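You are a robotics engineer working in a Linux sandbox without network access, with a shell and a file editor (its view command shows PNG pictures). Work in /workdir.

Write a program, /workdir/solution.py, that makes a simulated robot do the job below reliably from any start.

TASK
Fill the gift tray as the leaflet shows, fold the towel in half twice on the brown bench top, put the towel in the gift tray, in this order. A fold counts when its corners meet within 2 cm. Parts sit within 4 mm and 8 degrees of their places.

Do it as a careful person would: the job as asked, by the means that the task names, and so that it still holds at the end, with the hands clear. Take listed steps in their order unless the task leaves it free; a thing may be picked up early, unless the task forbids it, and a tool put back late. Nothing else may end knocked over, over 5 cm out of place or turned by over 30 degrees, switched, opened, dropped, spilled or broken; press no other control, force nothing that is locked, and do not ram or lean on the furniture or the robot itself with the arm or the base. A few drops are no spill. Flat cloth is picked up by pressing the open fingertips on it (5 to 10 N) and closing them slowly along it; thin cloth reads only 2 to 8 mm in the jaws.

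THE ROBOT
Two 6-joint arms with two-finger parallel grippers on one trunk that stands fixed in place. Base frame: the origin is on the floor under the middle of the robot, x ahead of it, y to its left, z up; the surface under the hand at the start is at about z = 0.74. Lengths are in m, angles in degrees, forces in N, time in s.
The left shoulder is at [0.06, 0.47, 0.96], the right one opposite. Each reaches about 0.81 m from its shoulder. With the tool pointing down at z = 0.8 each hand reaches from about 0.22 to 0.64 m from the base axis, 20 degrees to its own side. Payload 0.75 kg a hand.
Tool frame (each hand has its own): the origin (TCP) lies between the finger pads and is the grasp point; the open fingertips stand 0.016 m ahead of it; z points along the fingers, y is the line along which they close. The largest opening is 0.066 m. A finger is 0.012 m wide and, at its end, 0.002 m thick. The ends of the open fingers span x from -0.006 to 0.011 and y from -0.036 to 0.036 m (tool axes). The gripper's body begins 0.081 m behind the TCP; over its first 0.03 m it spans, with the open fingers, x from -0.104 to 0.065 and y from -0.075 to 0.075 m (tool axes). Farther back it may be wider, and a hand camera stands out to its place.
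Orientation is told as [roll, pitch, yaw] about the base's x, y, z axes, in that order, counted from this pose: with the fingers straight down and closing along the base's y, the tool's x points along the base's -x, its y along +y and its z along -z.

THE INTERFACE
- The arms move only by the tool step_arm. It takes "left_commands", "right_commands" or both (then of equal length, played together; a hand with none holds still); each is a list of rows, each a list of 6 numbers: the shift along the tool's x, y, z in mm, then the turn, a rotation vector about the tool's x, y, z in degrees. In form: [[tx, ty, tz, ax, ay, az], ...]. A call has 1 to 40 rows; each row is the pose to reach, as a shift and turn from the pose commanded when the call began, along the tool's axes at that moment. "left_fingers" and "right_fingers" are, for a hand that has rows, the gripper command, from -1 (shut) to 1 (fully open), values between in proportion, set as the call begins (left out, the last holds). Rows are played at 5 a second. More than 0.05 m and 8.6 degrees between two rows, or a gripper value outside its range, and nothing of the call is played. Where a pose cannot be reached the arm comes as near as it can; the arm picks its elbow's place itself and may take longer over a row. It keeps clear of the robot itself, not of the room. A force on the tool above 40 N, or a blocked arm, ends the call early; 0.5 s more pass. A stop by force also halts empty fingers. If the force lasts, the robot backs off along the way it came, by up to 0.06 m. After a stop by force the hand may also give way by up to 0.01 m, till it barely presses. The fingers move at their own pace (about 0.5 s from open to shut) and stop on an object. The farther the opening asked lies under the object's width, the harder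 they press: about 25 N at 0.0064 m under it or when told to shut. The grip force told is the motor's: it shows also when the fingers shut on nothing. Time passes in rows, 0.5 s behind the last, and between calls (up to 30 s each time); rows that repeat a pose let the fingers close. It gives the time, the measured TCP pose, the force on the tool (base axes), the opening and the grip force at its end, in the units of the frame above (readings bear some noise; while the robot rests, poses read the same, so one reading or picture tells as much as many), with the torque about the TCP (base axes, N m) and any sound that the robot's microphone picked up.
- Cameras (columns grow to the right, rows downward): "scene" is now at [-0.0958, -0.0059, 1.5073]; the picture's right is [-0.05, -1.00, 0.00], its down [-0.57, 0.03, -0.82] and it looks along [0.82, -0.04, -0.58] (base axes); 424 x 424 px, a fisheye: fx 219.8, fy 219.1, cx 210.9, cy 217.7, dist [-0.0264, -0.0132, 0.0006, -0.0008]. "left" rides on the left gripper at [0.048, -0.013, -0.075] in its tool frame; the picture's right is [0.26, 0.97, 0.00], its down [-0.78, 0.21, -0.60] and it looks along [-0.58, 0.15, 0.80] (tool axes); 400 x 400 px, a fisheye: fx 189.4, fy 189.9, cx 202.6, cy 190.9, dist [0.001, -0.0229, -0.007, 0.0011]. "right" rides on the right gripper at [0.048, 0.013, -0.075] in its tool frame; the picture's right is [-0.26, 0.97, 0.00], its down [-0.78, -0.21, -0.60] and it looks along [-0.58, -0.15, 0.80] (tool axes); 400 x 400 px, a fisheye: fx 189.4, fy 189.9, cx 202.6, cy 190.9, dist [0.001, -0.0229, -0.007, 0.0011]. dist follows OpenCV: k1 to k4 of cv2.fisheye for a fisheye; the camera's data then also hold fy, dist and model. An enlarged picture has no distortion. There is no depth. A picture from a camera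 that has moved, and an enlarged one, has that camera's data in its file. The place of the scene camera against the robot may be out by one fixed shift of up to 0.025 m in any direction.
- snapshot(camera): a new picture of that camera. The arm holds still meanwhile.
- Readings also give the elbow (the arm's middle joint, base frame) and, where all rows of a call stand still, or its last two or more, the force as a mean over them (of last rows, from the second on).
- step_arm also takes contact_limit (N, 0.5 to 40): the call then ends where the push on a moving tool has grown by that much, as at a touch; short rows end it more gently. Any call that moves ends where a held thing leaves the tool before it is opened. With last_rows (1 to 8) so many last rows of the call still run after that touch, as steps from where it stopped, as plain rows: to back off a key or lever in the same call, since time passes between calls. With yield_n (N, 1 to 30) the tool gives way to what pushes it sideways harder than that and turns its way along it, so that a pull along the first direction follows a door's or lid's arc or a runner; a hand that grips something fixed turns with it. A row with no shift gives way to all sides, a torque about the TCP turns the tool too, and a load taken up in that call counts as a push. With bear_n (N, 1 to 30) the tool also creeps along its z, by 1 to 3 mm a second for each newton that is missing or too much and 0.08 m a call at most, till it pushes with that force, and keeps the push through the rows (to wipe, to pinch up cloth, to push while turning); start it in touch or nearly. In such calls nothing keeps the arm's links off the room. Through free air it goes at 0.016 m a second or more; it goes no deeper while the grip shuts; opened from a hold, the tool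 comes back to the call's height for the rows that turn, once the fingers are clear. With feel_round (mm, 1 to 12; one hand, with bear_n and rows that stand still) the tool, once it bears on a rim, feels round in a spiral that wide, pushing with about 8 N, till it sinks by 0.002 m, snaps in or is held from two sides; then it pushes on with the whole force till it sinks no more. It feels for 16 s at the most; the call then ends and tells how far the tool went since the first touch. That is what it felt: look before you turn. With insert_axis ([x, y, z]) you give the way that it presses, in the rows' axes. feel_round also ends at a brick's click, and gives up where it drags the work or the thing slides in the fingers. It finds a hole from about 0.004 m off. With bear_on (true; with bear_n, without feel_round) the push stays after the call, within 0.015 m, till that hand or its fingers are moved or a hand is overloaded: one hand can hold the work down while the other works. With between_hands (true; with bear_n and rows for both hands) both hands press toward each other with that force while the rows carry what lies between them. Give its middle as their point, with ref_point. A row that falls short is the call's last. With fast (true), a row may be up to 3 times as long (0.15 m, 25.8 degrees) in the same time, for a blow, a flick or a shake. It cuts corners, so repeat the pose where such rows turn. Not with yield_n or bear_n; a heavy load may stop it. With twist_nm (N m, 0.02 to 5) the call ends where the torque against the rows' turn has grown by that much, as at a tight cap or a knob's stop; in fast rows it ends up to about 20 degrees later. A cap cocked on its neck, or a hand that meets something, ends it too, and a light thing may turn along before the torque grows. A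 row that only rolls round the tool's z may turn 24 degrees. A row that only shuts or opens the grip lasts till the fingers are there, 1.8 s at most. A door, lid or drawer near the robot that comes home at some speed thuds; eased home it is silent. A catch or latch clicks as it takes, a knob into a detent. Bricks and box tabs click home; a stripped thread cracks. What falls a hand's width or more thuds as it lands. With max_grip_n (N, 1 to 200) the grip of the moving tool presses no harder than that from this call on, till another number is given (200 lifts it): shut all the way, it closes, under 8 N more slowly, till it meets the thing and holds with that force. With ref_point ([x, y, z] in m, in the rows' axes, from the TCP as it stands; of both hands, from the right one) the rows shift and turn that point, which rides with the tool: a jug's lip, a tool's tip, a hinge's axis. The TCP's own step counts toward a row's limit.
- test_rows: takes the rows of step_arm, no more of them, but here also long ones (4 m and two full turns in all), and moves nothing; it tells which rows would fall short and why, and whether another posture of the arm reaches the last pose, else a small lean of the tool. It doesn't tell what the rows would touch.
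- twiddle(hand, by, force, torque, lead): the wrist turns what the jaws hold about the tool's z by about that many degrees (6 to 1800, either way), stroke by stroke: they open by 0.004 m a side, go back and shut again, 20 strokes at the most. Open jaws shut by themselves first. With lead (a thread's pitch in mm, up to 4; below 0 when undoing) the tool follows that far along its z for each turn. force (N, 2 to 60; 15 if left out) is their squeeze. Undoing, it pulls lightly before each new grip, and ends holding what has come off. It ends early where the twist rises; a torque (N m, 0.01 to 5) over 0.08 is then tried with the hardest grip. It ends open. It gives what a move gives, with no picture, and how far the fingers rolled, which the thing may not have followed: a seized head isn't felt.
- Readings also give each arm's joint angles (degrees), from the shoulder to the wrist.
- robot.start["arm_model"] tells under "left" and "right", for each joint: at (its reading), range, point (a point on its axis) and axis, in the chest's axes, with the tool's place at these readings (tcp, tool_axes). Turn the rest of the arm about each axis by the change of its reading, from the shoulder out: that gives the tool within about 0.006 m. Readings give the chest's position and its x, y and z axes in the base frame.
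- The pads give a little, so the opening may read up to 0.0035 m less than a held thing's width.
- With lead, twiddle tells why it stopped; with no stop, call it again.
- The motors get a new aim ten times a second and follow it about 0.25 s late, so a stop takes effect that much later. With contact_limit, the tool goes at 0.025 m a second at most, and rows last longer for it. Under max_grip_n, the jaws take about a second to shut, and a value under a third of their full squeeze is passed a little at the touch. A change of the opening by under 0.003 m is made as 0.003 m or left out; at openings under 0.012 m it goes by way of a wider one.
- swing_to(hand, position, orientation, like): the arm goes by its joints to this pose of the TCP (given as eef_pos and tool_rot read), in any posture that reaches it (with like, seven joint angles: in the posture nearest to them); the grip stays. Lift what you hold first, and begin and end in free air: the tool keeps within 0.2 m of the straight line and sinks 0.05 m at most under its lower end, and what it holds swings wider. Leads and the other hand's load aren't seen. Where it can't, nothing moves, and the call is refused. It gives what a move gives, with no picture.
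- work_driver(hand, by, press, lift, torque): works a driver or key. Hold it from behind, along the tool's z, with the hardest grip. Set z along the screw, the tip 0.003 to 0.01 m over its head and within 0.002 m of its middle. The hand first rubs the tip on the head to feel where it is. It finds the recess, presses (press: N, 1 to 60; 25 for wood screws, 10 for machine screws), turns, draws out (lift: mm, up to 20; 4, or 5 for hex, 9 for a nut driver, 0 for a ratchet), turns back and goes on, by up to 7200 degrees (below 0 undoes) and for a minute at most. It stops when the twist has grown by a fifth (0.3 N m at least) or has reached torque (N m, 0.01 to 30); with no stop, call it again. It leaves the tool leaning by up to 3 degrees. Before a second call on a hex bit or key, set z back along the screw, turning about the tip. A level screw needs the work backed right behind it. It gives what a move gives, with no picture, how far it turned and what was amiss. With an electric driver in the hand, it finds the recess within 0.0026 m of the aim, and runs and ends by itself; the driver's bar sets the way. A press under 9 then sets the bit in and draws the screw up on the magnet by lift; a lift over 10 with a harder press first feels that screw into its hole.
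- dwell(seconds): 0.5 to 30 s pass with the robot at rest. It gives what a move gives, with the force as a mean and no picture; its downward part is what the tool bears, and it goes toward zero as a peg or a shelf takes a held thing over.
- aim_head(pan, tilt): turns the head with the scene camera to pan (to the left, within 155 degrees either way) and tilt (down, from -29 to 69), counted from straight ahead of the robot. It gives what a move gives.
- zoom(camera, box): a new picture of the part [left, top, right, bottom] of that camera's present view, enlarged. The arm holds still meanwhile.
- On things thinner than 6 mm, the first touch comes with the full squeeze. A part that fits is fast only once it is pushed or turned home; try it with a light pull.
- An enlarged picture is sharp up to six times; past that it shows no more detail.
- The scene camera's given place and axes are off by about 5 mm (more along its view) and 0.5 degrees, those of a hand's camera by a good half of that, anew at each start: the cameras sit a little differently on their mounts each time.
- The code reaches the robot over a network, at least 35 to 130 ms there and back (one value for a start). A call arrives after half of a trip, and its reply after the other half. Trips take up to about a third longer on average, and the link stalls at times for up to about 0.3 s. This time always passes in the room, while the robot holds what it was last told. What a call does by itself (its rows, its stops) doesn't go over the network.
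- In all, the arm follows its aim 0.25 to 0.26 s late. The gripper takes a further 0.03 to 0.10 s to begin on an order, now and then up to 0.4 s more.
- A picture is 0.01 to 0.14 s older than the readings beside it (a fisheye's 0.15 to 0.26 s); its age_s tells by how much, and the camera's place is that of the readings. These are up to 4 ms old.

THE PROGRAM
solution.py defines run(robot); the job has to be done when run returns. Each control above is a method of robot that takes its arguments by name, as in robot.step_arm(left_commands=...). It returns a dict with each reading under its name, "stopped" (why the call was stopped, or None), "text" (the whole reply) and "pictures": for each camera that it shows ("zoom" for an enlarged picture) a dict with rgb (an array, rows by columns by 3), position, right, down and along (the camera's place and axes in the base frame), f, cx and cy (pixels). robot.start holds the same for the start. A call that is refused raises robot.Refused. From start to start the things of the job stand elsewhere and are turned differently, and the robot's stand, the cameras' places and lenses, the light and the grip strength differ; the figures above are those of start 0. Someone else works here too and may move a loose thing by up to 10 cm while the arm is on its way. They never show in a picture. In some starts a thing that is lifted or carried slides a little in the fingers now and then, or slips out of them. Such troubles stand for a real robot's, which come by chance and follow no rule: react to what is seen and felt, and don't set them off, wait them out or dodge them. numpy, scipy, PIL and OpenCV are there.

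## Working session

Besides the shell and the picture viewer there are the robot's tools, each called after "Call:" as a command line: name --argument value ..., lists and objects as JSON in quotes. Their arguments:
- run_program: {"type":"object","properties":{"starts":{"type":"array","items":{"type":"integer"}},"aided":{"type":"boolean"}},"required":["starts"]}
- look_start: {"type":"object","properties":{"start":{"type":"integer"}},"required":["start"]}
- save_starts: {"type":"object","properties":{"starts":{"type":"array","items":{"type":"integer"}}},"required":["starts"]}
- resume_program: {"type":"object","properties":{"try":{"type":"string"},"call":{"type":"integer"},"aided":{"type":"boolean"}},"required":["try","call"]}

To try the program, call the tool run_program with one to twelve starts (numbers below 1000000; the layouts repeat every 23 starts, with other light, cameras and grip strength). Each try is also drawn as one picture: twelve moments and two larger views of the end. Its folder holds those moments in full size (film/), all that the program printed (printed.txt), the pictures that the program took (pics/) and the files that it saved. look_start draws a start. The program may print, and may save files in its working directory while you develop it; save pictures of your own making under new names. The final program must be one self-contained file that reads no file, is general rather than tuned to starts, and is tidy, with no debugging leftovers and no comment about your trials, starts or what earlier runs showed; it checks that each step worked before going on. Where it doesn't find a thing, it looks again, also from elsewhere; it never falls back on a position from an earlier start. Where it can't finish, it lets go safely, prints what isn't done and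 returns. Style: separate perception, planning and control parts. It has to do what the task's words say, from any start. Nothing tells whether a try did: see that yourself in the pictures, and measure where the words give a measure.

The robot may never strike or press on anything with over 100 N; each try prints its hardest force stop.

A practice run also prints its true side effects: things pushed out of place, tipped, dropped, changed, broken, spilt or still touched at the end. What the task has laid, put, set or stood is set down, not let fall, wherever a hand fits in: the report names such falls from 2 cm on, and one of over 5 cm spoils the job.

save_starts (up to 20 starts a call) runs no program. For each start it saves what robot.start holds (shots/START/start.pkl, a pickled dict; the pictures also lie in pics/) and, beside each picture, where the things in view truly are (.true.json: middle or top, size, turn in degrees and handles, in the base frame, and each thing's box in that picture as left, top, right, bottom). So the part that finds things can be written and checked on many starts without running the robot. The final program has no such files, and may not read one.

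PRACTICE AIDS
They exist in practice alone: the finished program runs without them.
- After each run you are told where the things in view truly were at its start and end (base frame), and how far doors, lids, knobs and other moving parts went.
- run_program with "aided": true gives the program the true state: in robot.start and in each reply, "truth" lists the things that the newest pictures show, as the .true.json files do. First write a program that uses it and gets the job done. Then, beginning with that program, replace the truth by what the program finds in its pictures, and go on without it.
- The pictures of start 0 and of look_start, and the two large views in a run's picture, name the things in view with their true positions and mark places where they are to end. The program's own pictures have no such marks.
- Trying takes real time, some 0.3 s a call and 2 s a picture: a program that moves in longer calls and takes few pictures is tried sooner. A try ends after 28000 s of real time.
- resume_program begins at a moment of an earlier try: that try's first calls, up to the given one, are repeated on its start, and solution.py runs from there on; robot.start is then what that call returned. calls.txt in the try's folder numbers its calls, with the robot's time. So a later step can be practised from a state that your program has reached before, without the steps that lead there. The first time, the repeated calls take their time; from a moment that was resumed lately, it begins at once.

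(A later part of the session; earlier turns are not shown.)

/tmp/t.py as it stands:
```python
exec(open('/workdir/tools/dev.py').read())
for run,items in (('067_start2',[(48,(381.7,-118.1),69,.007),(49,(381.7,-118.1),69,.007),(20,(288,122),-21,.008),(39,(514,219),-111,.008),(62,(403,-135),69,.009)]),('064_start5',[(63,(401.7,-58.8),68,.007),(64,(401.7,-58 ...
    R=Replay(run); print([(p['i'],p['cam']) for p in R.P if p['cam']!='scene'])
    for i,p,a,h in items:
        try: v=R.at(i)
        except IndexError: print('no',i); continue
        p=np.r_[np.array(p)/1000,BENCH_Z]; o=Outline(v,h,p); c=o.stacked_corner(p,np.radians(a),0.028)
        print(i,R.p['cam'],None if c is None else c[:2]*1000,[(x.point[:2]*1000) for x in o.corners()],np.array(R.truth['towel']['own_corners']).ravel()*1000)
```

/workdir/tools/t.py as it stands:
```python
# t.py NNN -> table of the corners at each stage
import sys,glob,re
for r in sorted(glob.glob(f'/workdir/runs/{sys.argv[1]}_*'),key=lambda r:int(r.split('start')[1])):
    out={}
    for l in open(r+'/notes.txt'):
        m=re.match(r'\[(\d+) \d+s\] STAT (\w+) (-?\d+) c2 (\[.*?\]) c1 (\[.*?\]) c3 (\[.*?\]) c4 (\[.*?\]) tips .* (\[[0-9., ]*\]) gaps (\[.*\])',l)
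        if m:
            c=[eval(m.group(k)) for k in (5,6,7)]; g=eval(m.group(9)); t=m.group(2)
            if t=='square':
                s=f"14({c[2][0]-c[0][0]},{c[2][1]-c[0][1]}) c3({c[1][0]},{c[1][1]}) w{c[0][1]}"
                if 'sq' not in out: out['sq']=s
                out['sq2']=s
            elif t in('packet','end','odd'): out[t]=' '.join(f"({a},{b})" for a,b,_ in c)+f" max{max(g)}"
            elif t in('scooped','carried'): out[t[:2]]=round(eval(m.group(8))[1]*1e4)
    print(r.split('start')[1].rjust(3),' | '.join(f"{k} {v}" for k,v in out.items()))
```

Call:
run_program --starts '[47,57,59,62,68,52,60,67,58,48,54,50]' --aided true

```text
start 47: the program ran to its end; ended at 1036 s after 530 calls; force stops 0; side effects: none; picture: runs/092_start47/film.png
truly, at the start (base frame, m): gift tray middle [0.532, -0.267, 0.76], turned -95.0 degrees; hair mask jar middle [0.364, 0.114, 0.765], turned 147.0 degrees; shampoo bar box middle [0.431, 0.013, 0.775], turned 162.0 degrees; hair oil bottle middle [0.644, 0.155, 0.785], turned 2.0 degrees; hair tie box middle [0.48, 0.089, 0.78], turned -3.0 degrees; hair mist bottle middle [0.636, -0.016, 0.789], turned -88.0 degrees; conditioner bottle middle [0.606, 0.064, 0.799], turned 85.0 degrees; towel middle [0.485, 0.382, 0.758], its own corners [[0.395, 0.468, 0.775], [0.488, 0.401, 0.743], [0.653, 0.297, 0.743], [0.413, 0.232, 0.743]], 36% lying open; brown bench top top [0.655, 0.12, 0.74], turned -90.0 degrees; gift tray top [0.529, -0.3, 0.744], turned -95.0 degrees
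truly, at the end (base frame, m): gift tray middle [0.531, -0.268, 0.76], turned -95.0 degrees; hair mask jar middle [0.418, -0.168, 0.769], turned 37.0 degrees; shampoo bar box middle [0.474, -0.173, 0.779], turned 85.0 degrees; hair oil bottle middle [0.521, -0.179, 0.789], turned -105.0 degrees; hair tie box middle [0.568, -0.183, 0.784], turned -94.0 degrees; hair mist bottle middle [0.613, -0.187, 0.793], turned 178.0 degrees; conditioner bottle middle [0.666, -0.191, 0.803], turned 50.0 degrees; towel middle [0.54, -0.302, 0.755], its own corners [[0.666, -0.28, 0.763], [0.656, -0.26, 0.747], [0.659, -0.246, 0.75], [0.666, -0.252, 0.754]], 28% lying open; brown bench top top [0.655, 0.12, 0.74], turned -90.0 degrees; gift tray top [0.528, -0.301, 0.744], turned -95.0 degrees; wide lock lid middle [0.5, -0.795, 0.757], turned -99.0 degrees; sun fluid box middle [0.585, -0.72, 0.789], turned -75.0 degrees
Setback: the hair oil bottle is not in the hand as it was.
Setback: there is no place to put down what the hand holds.
Setback: there is no place to put down what the hand holds.
The gift tray is filled, with the folded towel in it.

start 57: the program ran to its end; ended at 895 s after 453 calls; force stops 0; side effects: none; picture: runs/092_start57/film.png
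truly, at the start (base frame, m): gift tray middle [0.489, -0.276, 0.76], turned -159.0 degrees; hair mask jar middle [0.309, -0.003, 0.765], turned -157.0 degrees; shampoo bar box middle [0.361, 0.098, 0.775], turned 6.0 degrees; hair oil bottle middle [0.692, 0.111, 0.785], turned -28.0 degrees; hair tie box middle [0.559, 0.016, 0.78], turned 94.0 degrees; hair mist bottle middle [0.582, 0.088, 0.789], turned -115.0 degrees; conditioner bottle middle [0.481, -0.037, 0.799], turned 172.0 degrees; towel middle [0.417, 0.367, 0.758], its own corners [[0.304, 0.456, 0.743], [0.422, 0.388, 0.743], [0.578, 0.286, 0.743], [0.34, 0.218, 0.743]], 37% lying open; brown bench top top [0.605, 0.12, 0.74], turned -90.0 degrees; gift tray top [0.458, -0.288, 0.744], turned -159.0 degrees
truly, at the end (base frame, m): gift tray middle [0.491, -0.276, 0.76], turned -159.0 degrees; hair mask jar middle [0.529, -0.129, 0.769], turned 91.0 degrees; shampoo bar box middle [0.549, -0.182, 0.779], turned 21.0 degrees; hair oil bottle middle [0.567, -0.227, 0.789], turned -51.0 degrees; hair tie box middle [0.583, -0.271, 0.784], turned 21.0 degrees; hair mist bottle middle [0.599, -0.314, 0.793], turned 147.0 degrees; conditioner bottle middle [0.62, -0.361, 0.803], turned 178.0 degrees; towel middle [0.461, -0.301, 0.755], its own corners [[0.544, -0.389, 0.773], [0.549, -0.384, 0.747], [0.563, -0.383, 0.75], [0.563, -0.379, 0.764]], 27% lying open; brown bench top top [0.605, 0.12, 0.74], turned -90.0 degrees; gift tray top [0.46, -0.288, 0.744], turned -159.0 degrees; sun fluid box middle [0.535, -0.72, 0.789], turned -75.0 degrees; wide lock lid middle [0.45, -0.795, 0.757], turned -99.0 degrees; tall security case middle [0.555, -0.81, 0.783], turned -78.0 degrees
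Setback: the hair mask jar is not where it was.
The gift tray is filled, with the folded towel in it.

start 59: the program ran to its end; ended at 734 s after 373 calls; force stops 0; side effects: none; picture: runs/092_start59/film.png
truly, at the start (base frame, m): gift tray middle [0.556, -0.271, 0.76], turned -116.0 degrees; hair mask jar middle [0.316, 0.121, 0.765], turned -97.0 degrees; shampoo bar box middle [0.485, 0.02, 0.775], turned 104.0 degrees; hair oil bottle middle [0.356, 0.015, 0.785], turned 72.0 degrees; hair tie box middle [0.312, -0.162, 0.78], turned 166.0 degrees; hair mist bottle middle [0.585, 0.054, 0.789], turned -65.0 degrees; conditioner bottle middle [0.658, 0.116, 0.799], turned -68.0 degrees; towel middle [0.538, 0.317, 0.759], its own corners [[0.465, 0.442, 0.743], [0.545, 0.336, 0.743], [0.659, 0.185, 0.743], [0.413, 0.217, 0.743]], 34% lying open; brown bench top top [0.655, 0.07, 0.74], turned -90.0 degrees; gift tray top [0.541, -0.3, 0.744], turned -116.0 degrees
truly, at the end (base frame, m): gift tray middle [0.554, -0.272, 0.76], turned -116.0 degrees; hair mask jar middle [0.484, -0.139, 0.769], turned -124.0 degrees; shampoo bar box middle [0.534, -0.165, 0.779], turned 63.0 degrees; hair oil bottle middle [0.577, -0.185, 0.789], turned 0.0 degrees; hair tie box middle [0.619, -0.206, 0.784], turned -114.0 degrees; hair mist bottle middle [0.66, -0.226, 0.793], turned -95.0 degrees; conditioner bottle middle [0.707, -0.249, 0.803], turned 178.0 degrees; towel middle [0.492, 0.138, 0.753], its own corners [[0.38, 0.065, 0.768], [0.557, 0.006, 0.743], [0.563, 0.001, 0.747], [0.397, 0.041, 0.779]], 34% lying open; brown bench top top [0.655, 0.07, 0.74], turned -90.0 degrees; gift tray top [0.539, -0.302, 0.744],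 turned -116.0 degrees; sun fluid box middle [0.585, -0.77, 0.789], turned -75.0 degrees; wide lock lid middle [0.5, -0.845, 0.757], turned -99.0 degrees
Setback: the hands cannot take the towel that way.
Giving up: odd shape.
Not done: fold the towel in half again; put the towel in the gift tray.

start 62: the program ran to its end; ended at 746 s after 387 calls; force stops 0; side effects: none; picture: runs/092_start62/film.png
truly, at the start (base frame, m): gift tray middle [0.48, -0.325, 0.76], turned -73.0 degrees; hair mask jar middle [0.41, 0.019, 0.765], turned -107.0 degrees; shampoo bar box middle [0.578, -0.01, 0.775], turned -3.0 degrees; hair oil bottle middle [0.384, -0.063, 0.785], turned 105.0 degrees; hair tie box middle [0.329, -0.043, 0.78], turned 116.0 degrees; hair mist bottle middle [0.617, -0.078, 0.789], turned -120.0 degrees; conditioner bottle middle [0.457, -0.075, 0.799], turned 110.0 degrees; towel middle [0.479, 0.275, 0.758], its own corners [[0.35, 0.345, 0.743], [0.478, 0.296, 0.743], [0.623, 0.212, 0.743], [0.414, 0.121, 0.743]], 36% lying open; brown bench top top [0.605, 0.02, 0.74], turned -90.0 degrees; gift tray top [0.49, -0.356, 0.744], turned -73.0 degrees
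truly, at the end (base frame, m): gift tray middle [0.479, -0.325, 0.76], turned -73.0 degrees; hair mask jar middle [0.337, -0.277, 0.769], turned -164.0 degrees; shampoo bar box middle [0.391, -0.261, 0.779], turned 107.0 degrees; hair oil bottle middle [0.436, -0.246, 0.789], turned 106.0 degrees; hair tie box middle [0.482, -0.233, 0.784], turned 107.0 degrees; hair mist bottle middle [0.525, -0.218, 0.793], turned -149.0 degrees; conditioner bottle middle [0.575, -0.204, 0.803], turned 97.0 degrees; towel middle [0.479, -0.358, 0.756], its own corners [[0.384, -0.442, 0.764], [0.381, -0.439, 0.747], [0.376, -0.449, 0.753], [0.392, -0.459, 0.757]], 28% lying open; brown bench top top [0.605, 0.02, 0.74], turned -90.0 degrees; gift tray top [0.489, -0.357, 0.744], turned -73.0 degrees; sun fluid box middle [0.535, -0.82, 0.789], turned -75.0 degrees; wide lock lid middle [0.45, -0.895, 0.757], turned -99.0 degrees
The gift tray is filled, with the folded towel in it.

start 68: the program ran to its end; ended at 885 s after 455 calls; force stops 0; side effects: none; picture: runs/092_start68/film.png
truly, at the start (base frame, m): gift tray middle [0.472, -0.349, 0.76], turned -103.0 degrees; hair mask jar middle [0.31, -0.019, 0.765], turned -104.0 degrees; shampoo bar box middle [0.379, -0.129, 0.775], turned -69.0 degrees; hair oil bottle middle [0.526, 0.0, 0.785], turned 9.0 degrees; hair tie box middle [0.539, -0.081, 0.78], turned 126.0 degrees; hair mist bottle middle [0.478, -0.066, 0.789], turned -104.0 degrees; conditioner bottle middle [0.598, 0.023, 0.799], turned 34.0 degrees; towel middle [0.367, 0.244, 0.758], its own corners [[0.248, 0.324, 0.743], [0.369, 0.264, 0.743], [0.53, 0.17, 0.743], [0.297, 0.093, 0.743]], 36% lying open; brown bench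 top top [0.605, 0.02, 0.74], turned -90.0 degrees; gift tray top [0.464, -0.381, 0.744], turned -103.0 degrees
truly, at the end (base frame, m): gift tray middle [0.473, -0.349, 0.76], turned -103.0 degrees; hair mask jar middle [0.373, -0.235, 0.769], turned -128.0 degrees; shampoo bar box middle [0.428, -0.249, 0.779], turned -103.0 degrees; hair oil bottle middle [0.475, -0.259, 0.789], turned -49.0 degrees; hair tie box middle [0.522, -0.27, 0.784], turned -103.0 degrees; hair mist bottle middle [0.565, -0.28, 0.793], turned -147.0 degrees; conditioner bottle middle [0.616, -0.292, 0.803], turned -53.0 degrees; towel middle [0.47, -0.388, 0.756], its own corners [[0.592, -0.345, 0.763], [0.584, -0.353, 0.747], [0.588, -0.332, 0.747], [0.591, -0.337, 0.756]], 27% lying open; brown bench top top [0.605, 0.02, 0.74], turned -90.0 degrees; gift tray top [0.465, -0.381, 0.744], turned -103.0 degrees; sun fluid box middle [0.535, -0.82, 0.789], turned -75.0 degrees; wide lock lid middle [0.45, -0.895, 0.757], turned -99.0 degrees
Setback: the hair mask jar is not where it was.
Setback: a layer of the towel slipped from the fingers.
The gift tray is filled, with the folded towel in it.

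start 52: the program ran to its end; ended at 730 s after 376 calls; force stops 0; side effects: none; picture: runs/092_start52/film.png
truly, at the start (base frame, m): gift tray middle [0.453, -0.351, 0.76], turned 79.0 degrees; hair mask jar middle [0.401, 0.001, 0.765], turned 70.0 degrees; shampoo bar box middle [0.292, -0.13, 0.775], turned -47.0 degrees; hair oil bottle middle [0.462, -0.153, 0.785], turned -167.0 degrees; hair tie box middle [0.515, -0.036, 0.78], turned -120.0 degrees; hair mist bottle middle [0.6, -0.008, 0.789], turned -84.0 degrees; conditioner bottle middle [0.616, -0.088, 0.799], turned 164.0 degrees; towel middle [0.375, 0.266, 0.759], its own corners [[0.261, 0.33, 0.767], [0.369, 0.286, 0.743], [0.527, 0.227, 0.743], [0.339, 0.105, 0.743]], 34% lying open; brown bench top top [0.605, 0.02, 0.74], turned -90.0 degrees; gift tray top [0.46, -0.319, 0.744], turned 79.0 degrees
truly, at the end (base frame, m): gift tray middle [0.453, -0.351, 0.76], turned 79.0 degrees; hair mask jar middle [0.556, -0.462, 0.769], turned 27.0 degrees; shampoo bar box middle [0.5, -0.45, 0.779], turned -101.0 degrees; hair oil bottle middle [0.453, -0.44, 0.789], turned 136.0 degrees; hair tie box middle [0.407, -0.432, 0.784], turned -101.0 degrees; hair mist bottle middle [0.362, -0.422, 0.793], turned -175.0 degrees; conditioner bottle middle [0.311, -0.413, 0.803], turned 60.0 degrees; towel middle [0.466, -0.322, 0.756], its own corners [[0.589, -0.298, 0.771], [0.585, -0.289, 0.747], [0.589, -0.272, 0.747], [0.592, -0.276, 0.761]], 28% lying open; brown bench top top [0.605, 0.02, 0.74], turned -90.0 degrees; gift tray top [0.46, -0.319, 0.744], turned 79.0 degrees; sun fluid box middle [0.535, -0.82, 0.789], turned -75.0 degrees; wide lock lid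 middle [0.45, -0.895, 0.757], turned -99.0 degrees
Setback: the hair tie box is not in the hand as it was.
The gift tray is filled, with the folded towel in it.

start 60: the program ran to its end; ended at 702 s after 357 calls; force stops 0; side effects: none; picture: runs/092_start60/film.png
truly, at the start (base frame, m): gift tray middle [0.463, -0.398, 0.76], turned 24.0 degrees; hair mask jar middle [0.307, 0.005, 0.765], turned 178.0 degrees; shampoo bar box middle [0.531, -0.09, 0.775], turned 143.0 degrees; hair oil bottle middle [0.371, -0.071, 0.785], turned 84.0 degrees; hair tie box middle [0.295, -0.141, 0.78], turned 119.0 degrees; hair mist bottle middle [0.603, -0.102, 0.789], turned -75.0 degrees; conditioner bottle middle [0.412, -0.147, 0.799], turned -168.0 degrees; towel middle [0.396, 0.221, 0.757], its own corners [[0.3, 0.32, 0.765], [0.404, 0.242, 0.743], [0.547, 0.107, 0.743], [0.299, 0.088, 0.743]], 36% lying open; brown bench top top [0.605, -0.03, 0.74], turned -90.0 degrees; gift tray top [0.493, -0.384, 0.744], turned 24.0 degrees; gift set leaflet middle [0.804, -0.4, 0.873], turned -89.0 degrees
truly, at the end (base frame, m): gift tray middle [0.461, -0.398, 0.76], turned 24.0 degrees; hair mask jar middle [0.431, -0.545, 0.769], turned -173.0 degrees; shampoo bar box middle [0.407, -0.493, 0.779], turned 23.0 degrees; hair oil bottle middle [0.388, -0.45, 0.789], turned -42.0 degrees; hair tie box middle [0.369, -0.407, 0.784], turned 24.0 degrees; hair mist bottle middle [0.35, -0.366, 0.793], turned -140.0 degrees; conditioner bottle middle [0.329, -0.319, 0.803], turned -129.0 degrees; towel middle [0.492, -0.397, 0.755], its own corners [[0.58, -0.48, 0.765], [0.592, -0.476, 0.747], [0.601, -0.471, 0.751], [0.604, -0.462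, 0.757]], 27% lying open; brown bench top top [0.605, -0.03, 0.74], turned -90.0 degrees; gift tray top [0.491, -0.384, 0.744], turned 24.0 degrees; sun fluid box middle [0.535, -0.87, 0.789], turned -75.0 degrees
The gift tray is filled, with the folded towel in it.

start 67: the program ran to its end; ended at 592 s after 333 calls; force stops 0; side effects: none; picture: runs/092_start67/film.png
truly, at the start (base frame, m): gift tray middle [0.441, -0.224, 0.76], turned 79.0 degrees; hair mask jar middle [0.492, 0.061, 0.765], turned -29.0 degrees; shampoo bar box middle [0.611, 0.081, 0.775], turned 19.0 degrees; hair oil bottle middle [0.348, -0.002, 0.785], turned 137.0 degrees; hair tie box middle [0.298, 0.061, 0.78], turned 58.0 degrees; hair mist bottle middle [0.596, 0.015, 0.789], turned -58.0 degrees; conditioner bottle middle [0.455, -0.026, 0.799], turned -86.0 degrees; towel middle [0.413, 0.395, 0.757], its own corners [[0.353, 0.523, 0.743], [0.425, 0.412, 0.743], [0.507, 0.255, 0.743], [0.285, 0.289, 0.743]], 36% lying open; brown bench top top [0.605, 0.12, 0.74], turned -90.0 degrees; gift tray top [0.447, -0.192, 0.744], turned 79.0 degrees
truly, at the end (base frame, m): gift tray middle [0.44, -0.225, 0.76], turned 79.0 degrees; hair mask jar middle [0.542, -0.334, 0.769], turned 35.0 degrees; shampoo bar box middle [0.488, -0.323, 0.779], turned -100.0 degrees; hair oil bottle middle [0.442, -0.315, 0.789], turned 81.0 degrees; hair tie box middle [0.395, -0.305, 0.784], turned 80.0 degrees; hair mist bottle middle [0.35, -0.297, 0.793], turned 171.0 degrees; conditioner bottle middle [0.299, -0.288, 0.803], turned -112.0 degrees; towel middle [0.312, 0.166, 0.738], its own corners [[0.215, 0.379, 0.662], [0.394, 0.43, 0.744],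 [0.471, -0.047, 0.743], [0.229, -0.099, 0.752]], 87% lying open; brown bench top top [0.605, 0.12, 0.74], turned -90.0 degrees; gift tray top [0.446, -0.193, 0.744], turned 79.0 degrees; sun fluid box middle [0.535, -0.72, 0.789], turned -75.0 degrees; wide lock lid middle [0.45, -0.795, 0.757], turned -99.0 degrees; tall security case middle [0.555, -0.81, 0.783], turned -78.0 degrees
Setback: the towel's corner is not where it should be.
Setback: the left hand does not reach the towel.
Setback: the left hand does not reach the towel.
Setback: the left hand does not reach the towel.
Setback: the left hand does not reach the towel.
Setback: the left hand does not reach the towel.
Setback: the left hand does not reach the towel.
Giving up: the left hand does not reach the towel.
Not done: fold the towel in half; fold the towel in half again; put the towel in the gift tray.

start 58: the program ran to its end; ended at 799 s after 418 calls; force stops 0; side effects: none; picture: runs/092_start58/film.png
truly, at the start (base frame, m): gift tray middle [0.428, -0.246, 0.76], turned -90.0 degrees; hair mask jar middle [0.351, -0.063, 0.765], turned -108.0 degrees; shampoo bar box middle [0.395, 0.144, 0.775], turned -47.0 degrees; hair oil bottle middle [0.491, 0.089, 0.785], turned -55.0 degrees; hair tie box middle [0.318, 0.083, 0.78], turned -28.0 degrees; hair mist bottle middle [0.451, -0.005, 0.789], turned -66.0 degrees; conditioner bottle middle [0.552, 0.052, 0.799], turned -78.0 degrees; towel middle [0.336, 0.352, 0.758], its own corners [[0.257, 0.47, 0.743], [0.342, 0.371, 0.743], [0.459, 0.218, 0.743], [0.216, 0.231, 0.743]], 37% lying open; brown bench top top [0.555, 0.12, 0.74], turned -90.0 degrees; gift tray top [0.428, -0.279, 0.744], turned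 -90.0 degrees
truly, at the end (base frame, m): gift tray middle [0.428, -0.247, 0.76], turned -90.0 degrees; hair mask jar middle [0.306, -0.158, 0.769], turned -108.0 degrees; shampoo bar box middle [0.361, -0.159, 0.779], turned -90.0 degrees; hair oil bottle middle [0.41, -0.158, 0.789], turned -115.0 degrees; hair tie box middle [0.457, -0.158, 0.784], turned -90.0 degrees; hair mist bottle middle [0.503, -0.159, 0.793], turned -95.0 degrees; conditioner bottle middle [0.555, -0.159, 0.803], turned -123.0 degrees; towel middle [0.502, 0.086, 0.752], its own corners [[0.513, -0.042, 0.771], [0.51, -0.035, 0.743], [0.519, -0.042, 0.75], [0.51, -0.051, 0.763]], 27% lying open; brown bench top top [0.555, 0.12, 0.74], turned -90.0 degrees; gift tray top [0.428, -0.28, 0.744], turned -90.0 degrees; sun fluid box middle [0.485, -0.72, 0.789], turned -75.0 degrees; wide lock lid middle [0.4, -0.795, 0.757], turned -99.0 degrees; tall security case middle [0.505, -0.81, 0.783], turned -78.0 degrees
Setback: the arm stopped in row 7 (left hand): the held thing left the tool; the commanded pose is now the measured one.
Setback: the right hand does not reach the towel.
Setback: the right hand does not reach the towel.
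Setback: the right hand does not reach the towel.
Setback: the right hand does not reach the towel.
Setback: the right hand does not reach the towel.
Setback: the right hand does not reach the towel.
Setback: the right hand does not reach the towel.
Giving up: the right hand does not reach the towel.
Not done: put the towel in the gift tray.

start 48: the program ran to its end; ended at 695 s after 359 calls; force stops 0; side effects: none; picture: runs/092_start48/film.png
truly, at the start (base frame, m): gift tray middle [0.449, -0.286, 0.76], turned 91.0 degrees; hair mask jar middle [0.4, -0.053, 0.765], turned 105.0 degrees; shampoo bar box middle [0.33, -0.08, 0.775], turned -94.0 degrees; hair oil bottle middle [0.508, -0.047, 0.785], turned -54.0 degrees; hair tie box middle [0.509, 0.024, 0.78], turned 73.0 degrees; hair mist bottle middle [0.579, -0.033, 0.789], turned -60.0 degrees; conditioner bottle middle [0.283, 0.023, 0.799], turned -172.0 degrees; towel middle [0.404, 0.303, 0.757], its own corners [[0.321, 0.422, 0.743], [0.415, 0.323, 0.743], [0.549, 0.191, 0.743], [0.3, 0.17, 0.743]], 36% lying open; brown bench top top [0.605, 0.02, 0.74], turned -90.0 degrees; gift tray top [0.449, -0.253, 0.744], turned 91.0 degrees
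truly, at the end (base frame, m): gift tray middle [0.445, -0.286, 0.76], turned 90.0 degrees; hair mask jar middle [0.567, -0.373, 0.769], turned 90.0 degrees; shampoo bar box middle [0.512, -0.375, 0.779], turned -90.0 degrees; hair oil bottle middle [0.464, -0.374, 0.789], turned -99.0 degrees; hair tie box middle [0.416, -0.375, 0.784], turned 91.0 degrees; hair mist bottle middle [0.372, -0.374, 0.793], turned -133.0 degrees; conditioner bottle middle [0.318, -0.375, 0.803], turned 143.0 degrees; towel middle [0.456, -0.258, 0.755], its own corners [[0.566, -0.208, 0.774], [0.567, -0.206, 0.747], [0.565, -0.186, 0.749], [0.566, -0.188, 0.756]], 27% lying open; brown bench top top [0.605, 0.02, 0.74], turned -90.0 degrees; gift tray top [0.445, -0.253, 0.744], turned 90.0 degrees; sun fluid box middle [0.535, -0.82, 0.789], turned -75.0 degrees; wide lock lid middle [0.45, -0.895, 0.757], turned -99.0 degrees
The gift tray is filled, with the folded towel in it.

start 54: the program ran to its end; ended at 680 s after 353 calls; force stops 0; side effects: none; picture: runs/092_start54/film.png
truly, at the start (base frame, m): gift tray middle [0.475, -0.491, 0.76], turned -64.0 degrees; hair mask jar middle [0.444, -0.115, 0.765], turned -96.0 degrees; shampoo bar box middle [0.404, -0.274, 0.775], turned 165.0 degrees; hair oil bottle middle [0.275, -0.068, 0.785], turned 37.0 degrees; hair tie box middle [0.333, -0.139, 0.78], turned 71.0 degrees; hair mist bottle middle [0.523, -0.187, 0.789], turned -119.0 degrees; conditioner bottle middle [0.594, -0.158, 0.799], turned -87.0 degrees; towel middle [0.477, 0.162, 0.757], its own corners [[0.38, 0.271, 0.743], [0.486, 0.183, 0.743], [0.594, 0.053, 0.743], [0.385, 0.018, 0.743]], 37% lying open; brown bench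 top top [0.605, -0.08, 0.74], turned -90.0 degrees; gift tray top [0.489, -0.52, 0.744], turned -64.0 degrees
truly, at the end (base frame, m): gift tray middle [0.473, -0.491, 0.76], turned -64.0 degrees; hair mask jar middle [0.325, -0.465, 0.769], turned -160.0 degrees; shampoo bar box middle [0.377, -0.441, 0.779], turned 116.0 degrees; hair oil bottle middle [0.418, -0.419, 0.789], turned 2.0 degrees; hair tie box middle [0.461, -0.399, 0.784], turned -64.0 degrees; hair mist bottle middle [0.503, -0.38, 0.793], turned -139.0 degrees; conditioner bottle middle [0.55, -0.357, 0.803], turned -107.0 degrees; towel middle [0.476, -0.523, 0.755], its own corners [[0.397, -0.617, 0.764], [0.4, -0.625, 0.747], [0.401, -0.635, 0.752], [0.404, -0.634, 0.758]], 28% lying open; brown bench top top [0.605, -0.08, 0.74], turned -90.0 degrees; gift tray top [0.488, -0.521, 0.744], turned -64.0 degrees
The gift tray is filled, with the folded towel in it.

start 50: the program ran to its end; ended at 899 s after 441 calls; force stops 0; side effects: none; picture: runs/092_start50/film.png
truly, at the start (base frame, m): gift tray middle [0.478, -0.363, 0.76], turned -142.0 degrees; hair mask jar middle [0.312, -0.037, 0.765], turned 173.0 degrees; shampoo bar box middle [0.582, -0.044, 0.775], turned -75.0 degrees; hair oil bottle middle [0.498, -0.001, 0.785], turned -76.0 degrees; hair tie box middle [0.437, 0.035, 0.78], turned 178.0 degrees; hair mist bottle middle [0.56, -0.122, 0.789], turned -100.0 degrees; conditioner bottle middle [0.487, -0.079, 0.799], turned -165.0 degrees; towel middle [0.41, 0.303, 0.757], its own corners [[0.314, 0.411, 0.743], [0.417, 0.325, 0.743], [0.562, 0.206, 0.743], [0.318, 0.168, 0.743]], 37% lying open; brown bench top top [0.605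, 0.02, 0.74], turned -90.0 degrees; gift tray top [0.452, -0.384, 0.744], turned -142.0 degrees; gift set leaflet middle [0.805, -0.303, 0.873], turned -91.0 degrees
truly, at the end (base frame, m): gift tray middle [0.478, -0.36, 0.76], turned -143.0 degrees; hair mask jar middle [0.473, -0.211, 0.769], turned 121.0 degrees; shampoo bar box middle [0.508, -0.254, 0.779], turned -143.0 degrees; hair oil bottle middle [0.538, -0.292, 0.789], turned -174.0 degrees; hair tie box middle [0.566, -0.33, 0.784], turned -143.0 degrees; hair mist bottle middle [0.593, -0.366, 0.793], turned 176.0 degrees; conditioner bottle middle [0.626, -0.407, 0.803], turned 51.0 degrees; towel middle [0.455, -0.392, 0.756], its own corners [[0.564, -0.461, 0.77], [0.56, -0.453, 0.747], [0.564, -0.454, 0.752], [0.582, -0.436, 0.757]], 28% lying open; brown bench top top [0.605, 0.02, 0.74], turned -90.0 degrees; gift tray top [0.452, -0.38, 0.744], turned -143.0 degrees; sun fluid box middle [0.535, -0.82, 0.789], turned -75.0 degrees; wide lock lid middle [0.45, -0.895, 0.757], turned -99.0 degrees
Setback: a layer of the towel slipped from the fingers.
The gift tray is filled, with the folded towel in it.
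```

```bash
cd /workdir; python3 tools/t.py 092
```

```text
 47 sq 14(3,-13) c3(3,-8) w256 | sq2 14(2,-14) c3(2,-7) w258 | packet (-13,25) (0,-8) (-5,-8) max35 | sc 120 | ca 112 | end (-12,19) (-2,-14) (-9,-9) max35
 48 sq 14(2,-20) c3(1,-8) w257 | sq2 14(2,-19) c3(1,-9) w256 | packet (-1,-6) (-1,-10) (1,-18) max18 | sc 91 | ca 91 | end (1,2) (2,-20) (1,-18) max22
 50 sq 14(-5,-10) c3(2,-7) w255 | sq2 14(-10,1) c3(1,-9) w243 | packet (-4,-5) (-2,-2) (7,-30) max31 | sc 82 | ca 74 | end (-9,2) (-3,-3) (0,-28) max31
 52 sq 14(-2,-20) c3(1,-8) w257 | sq2 14(-4,-20) c3(-1,-8) w257 | packet (-7,2) (-1,-11) (-5,-11) max15 | sc 111 | ca 104 | end (-6,8) (0,-17) (-4,-14) max26
 54 sq 14(1,-15) c3(-3,-4) w256 | sq2 14(0,-15) c3(-3,-4) w257 | packet (-6,8) (-3,-3) (1,-6) max16 | sc 117 | ca 102 | end (1,9) (-3,-9) (0,-10) max18
 57 sq 14(-1,-11) c3(2,-6) w255 | sq2 14(-1,-11) c3(3,-8) w255 | packet (-7,3) (0,-9) (2,-14) max19 | sc 96 | ca 90 | end (-3,6) (-4,-13) (0,-15) max21
 58 sq 14(5,-17) c3(-3,-10) w258 | sq2 14(2,-18) c3(-2,-10) w258 | packet (-5,-5) (-3,-11) (-15,-6) max16
 59 sq 14(-2,-11) c3(-2,-6) w255 | sq2 14(-3,-13) c3(-4,-7) w256 | odd (-18,186) (-2,-8) (-33,160) max194
 60 sq 14(-2,-11) c3(-1,-3) w255 | sq2 14(-3,-12) c3(-2,-5) w256 | packet (-8,12) (-2,-7) (0,-15) max28 | sc 99 | ca 96 | end (1,13) (1,-10) (8,-17) max30
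 62 sq 14(4,-4) c3(1,1) w254 | sq2 14(4,-4) c3(2,0) w254 | packet (2,8) (1,0) (16,-13) max25 | sc 102 | ca 90 | end (2,-4) (-8,-8) (5,-22) max23
 67 
 68 sq 14(7,-16) c3(0,-9) w255 | sq2 14(-8,-11) c3(0,-11) w246 | packet (3,-7) (1,-13) (-4,-9) max13 | sc 119 | ca 111 | end (-6,-10) (1,-21) (-3,-17) max21
```

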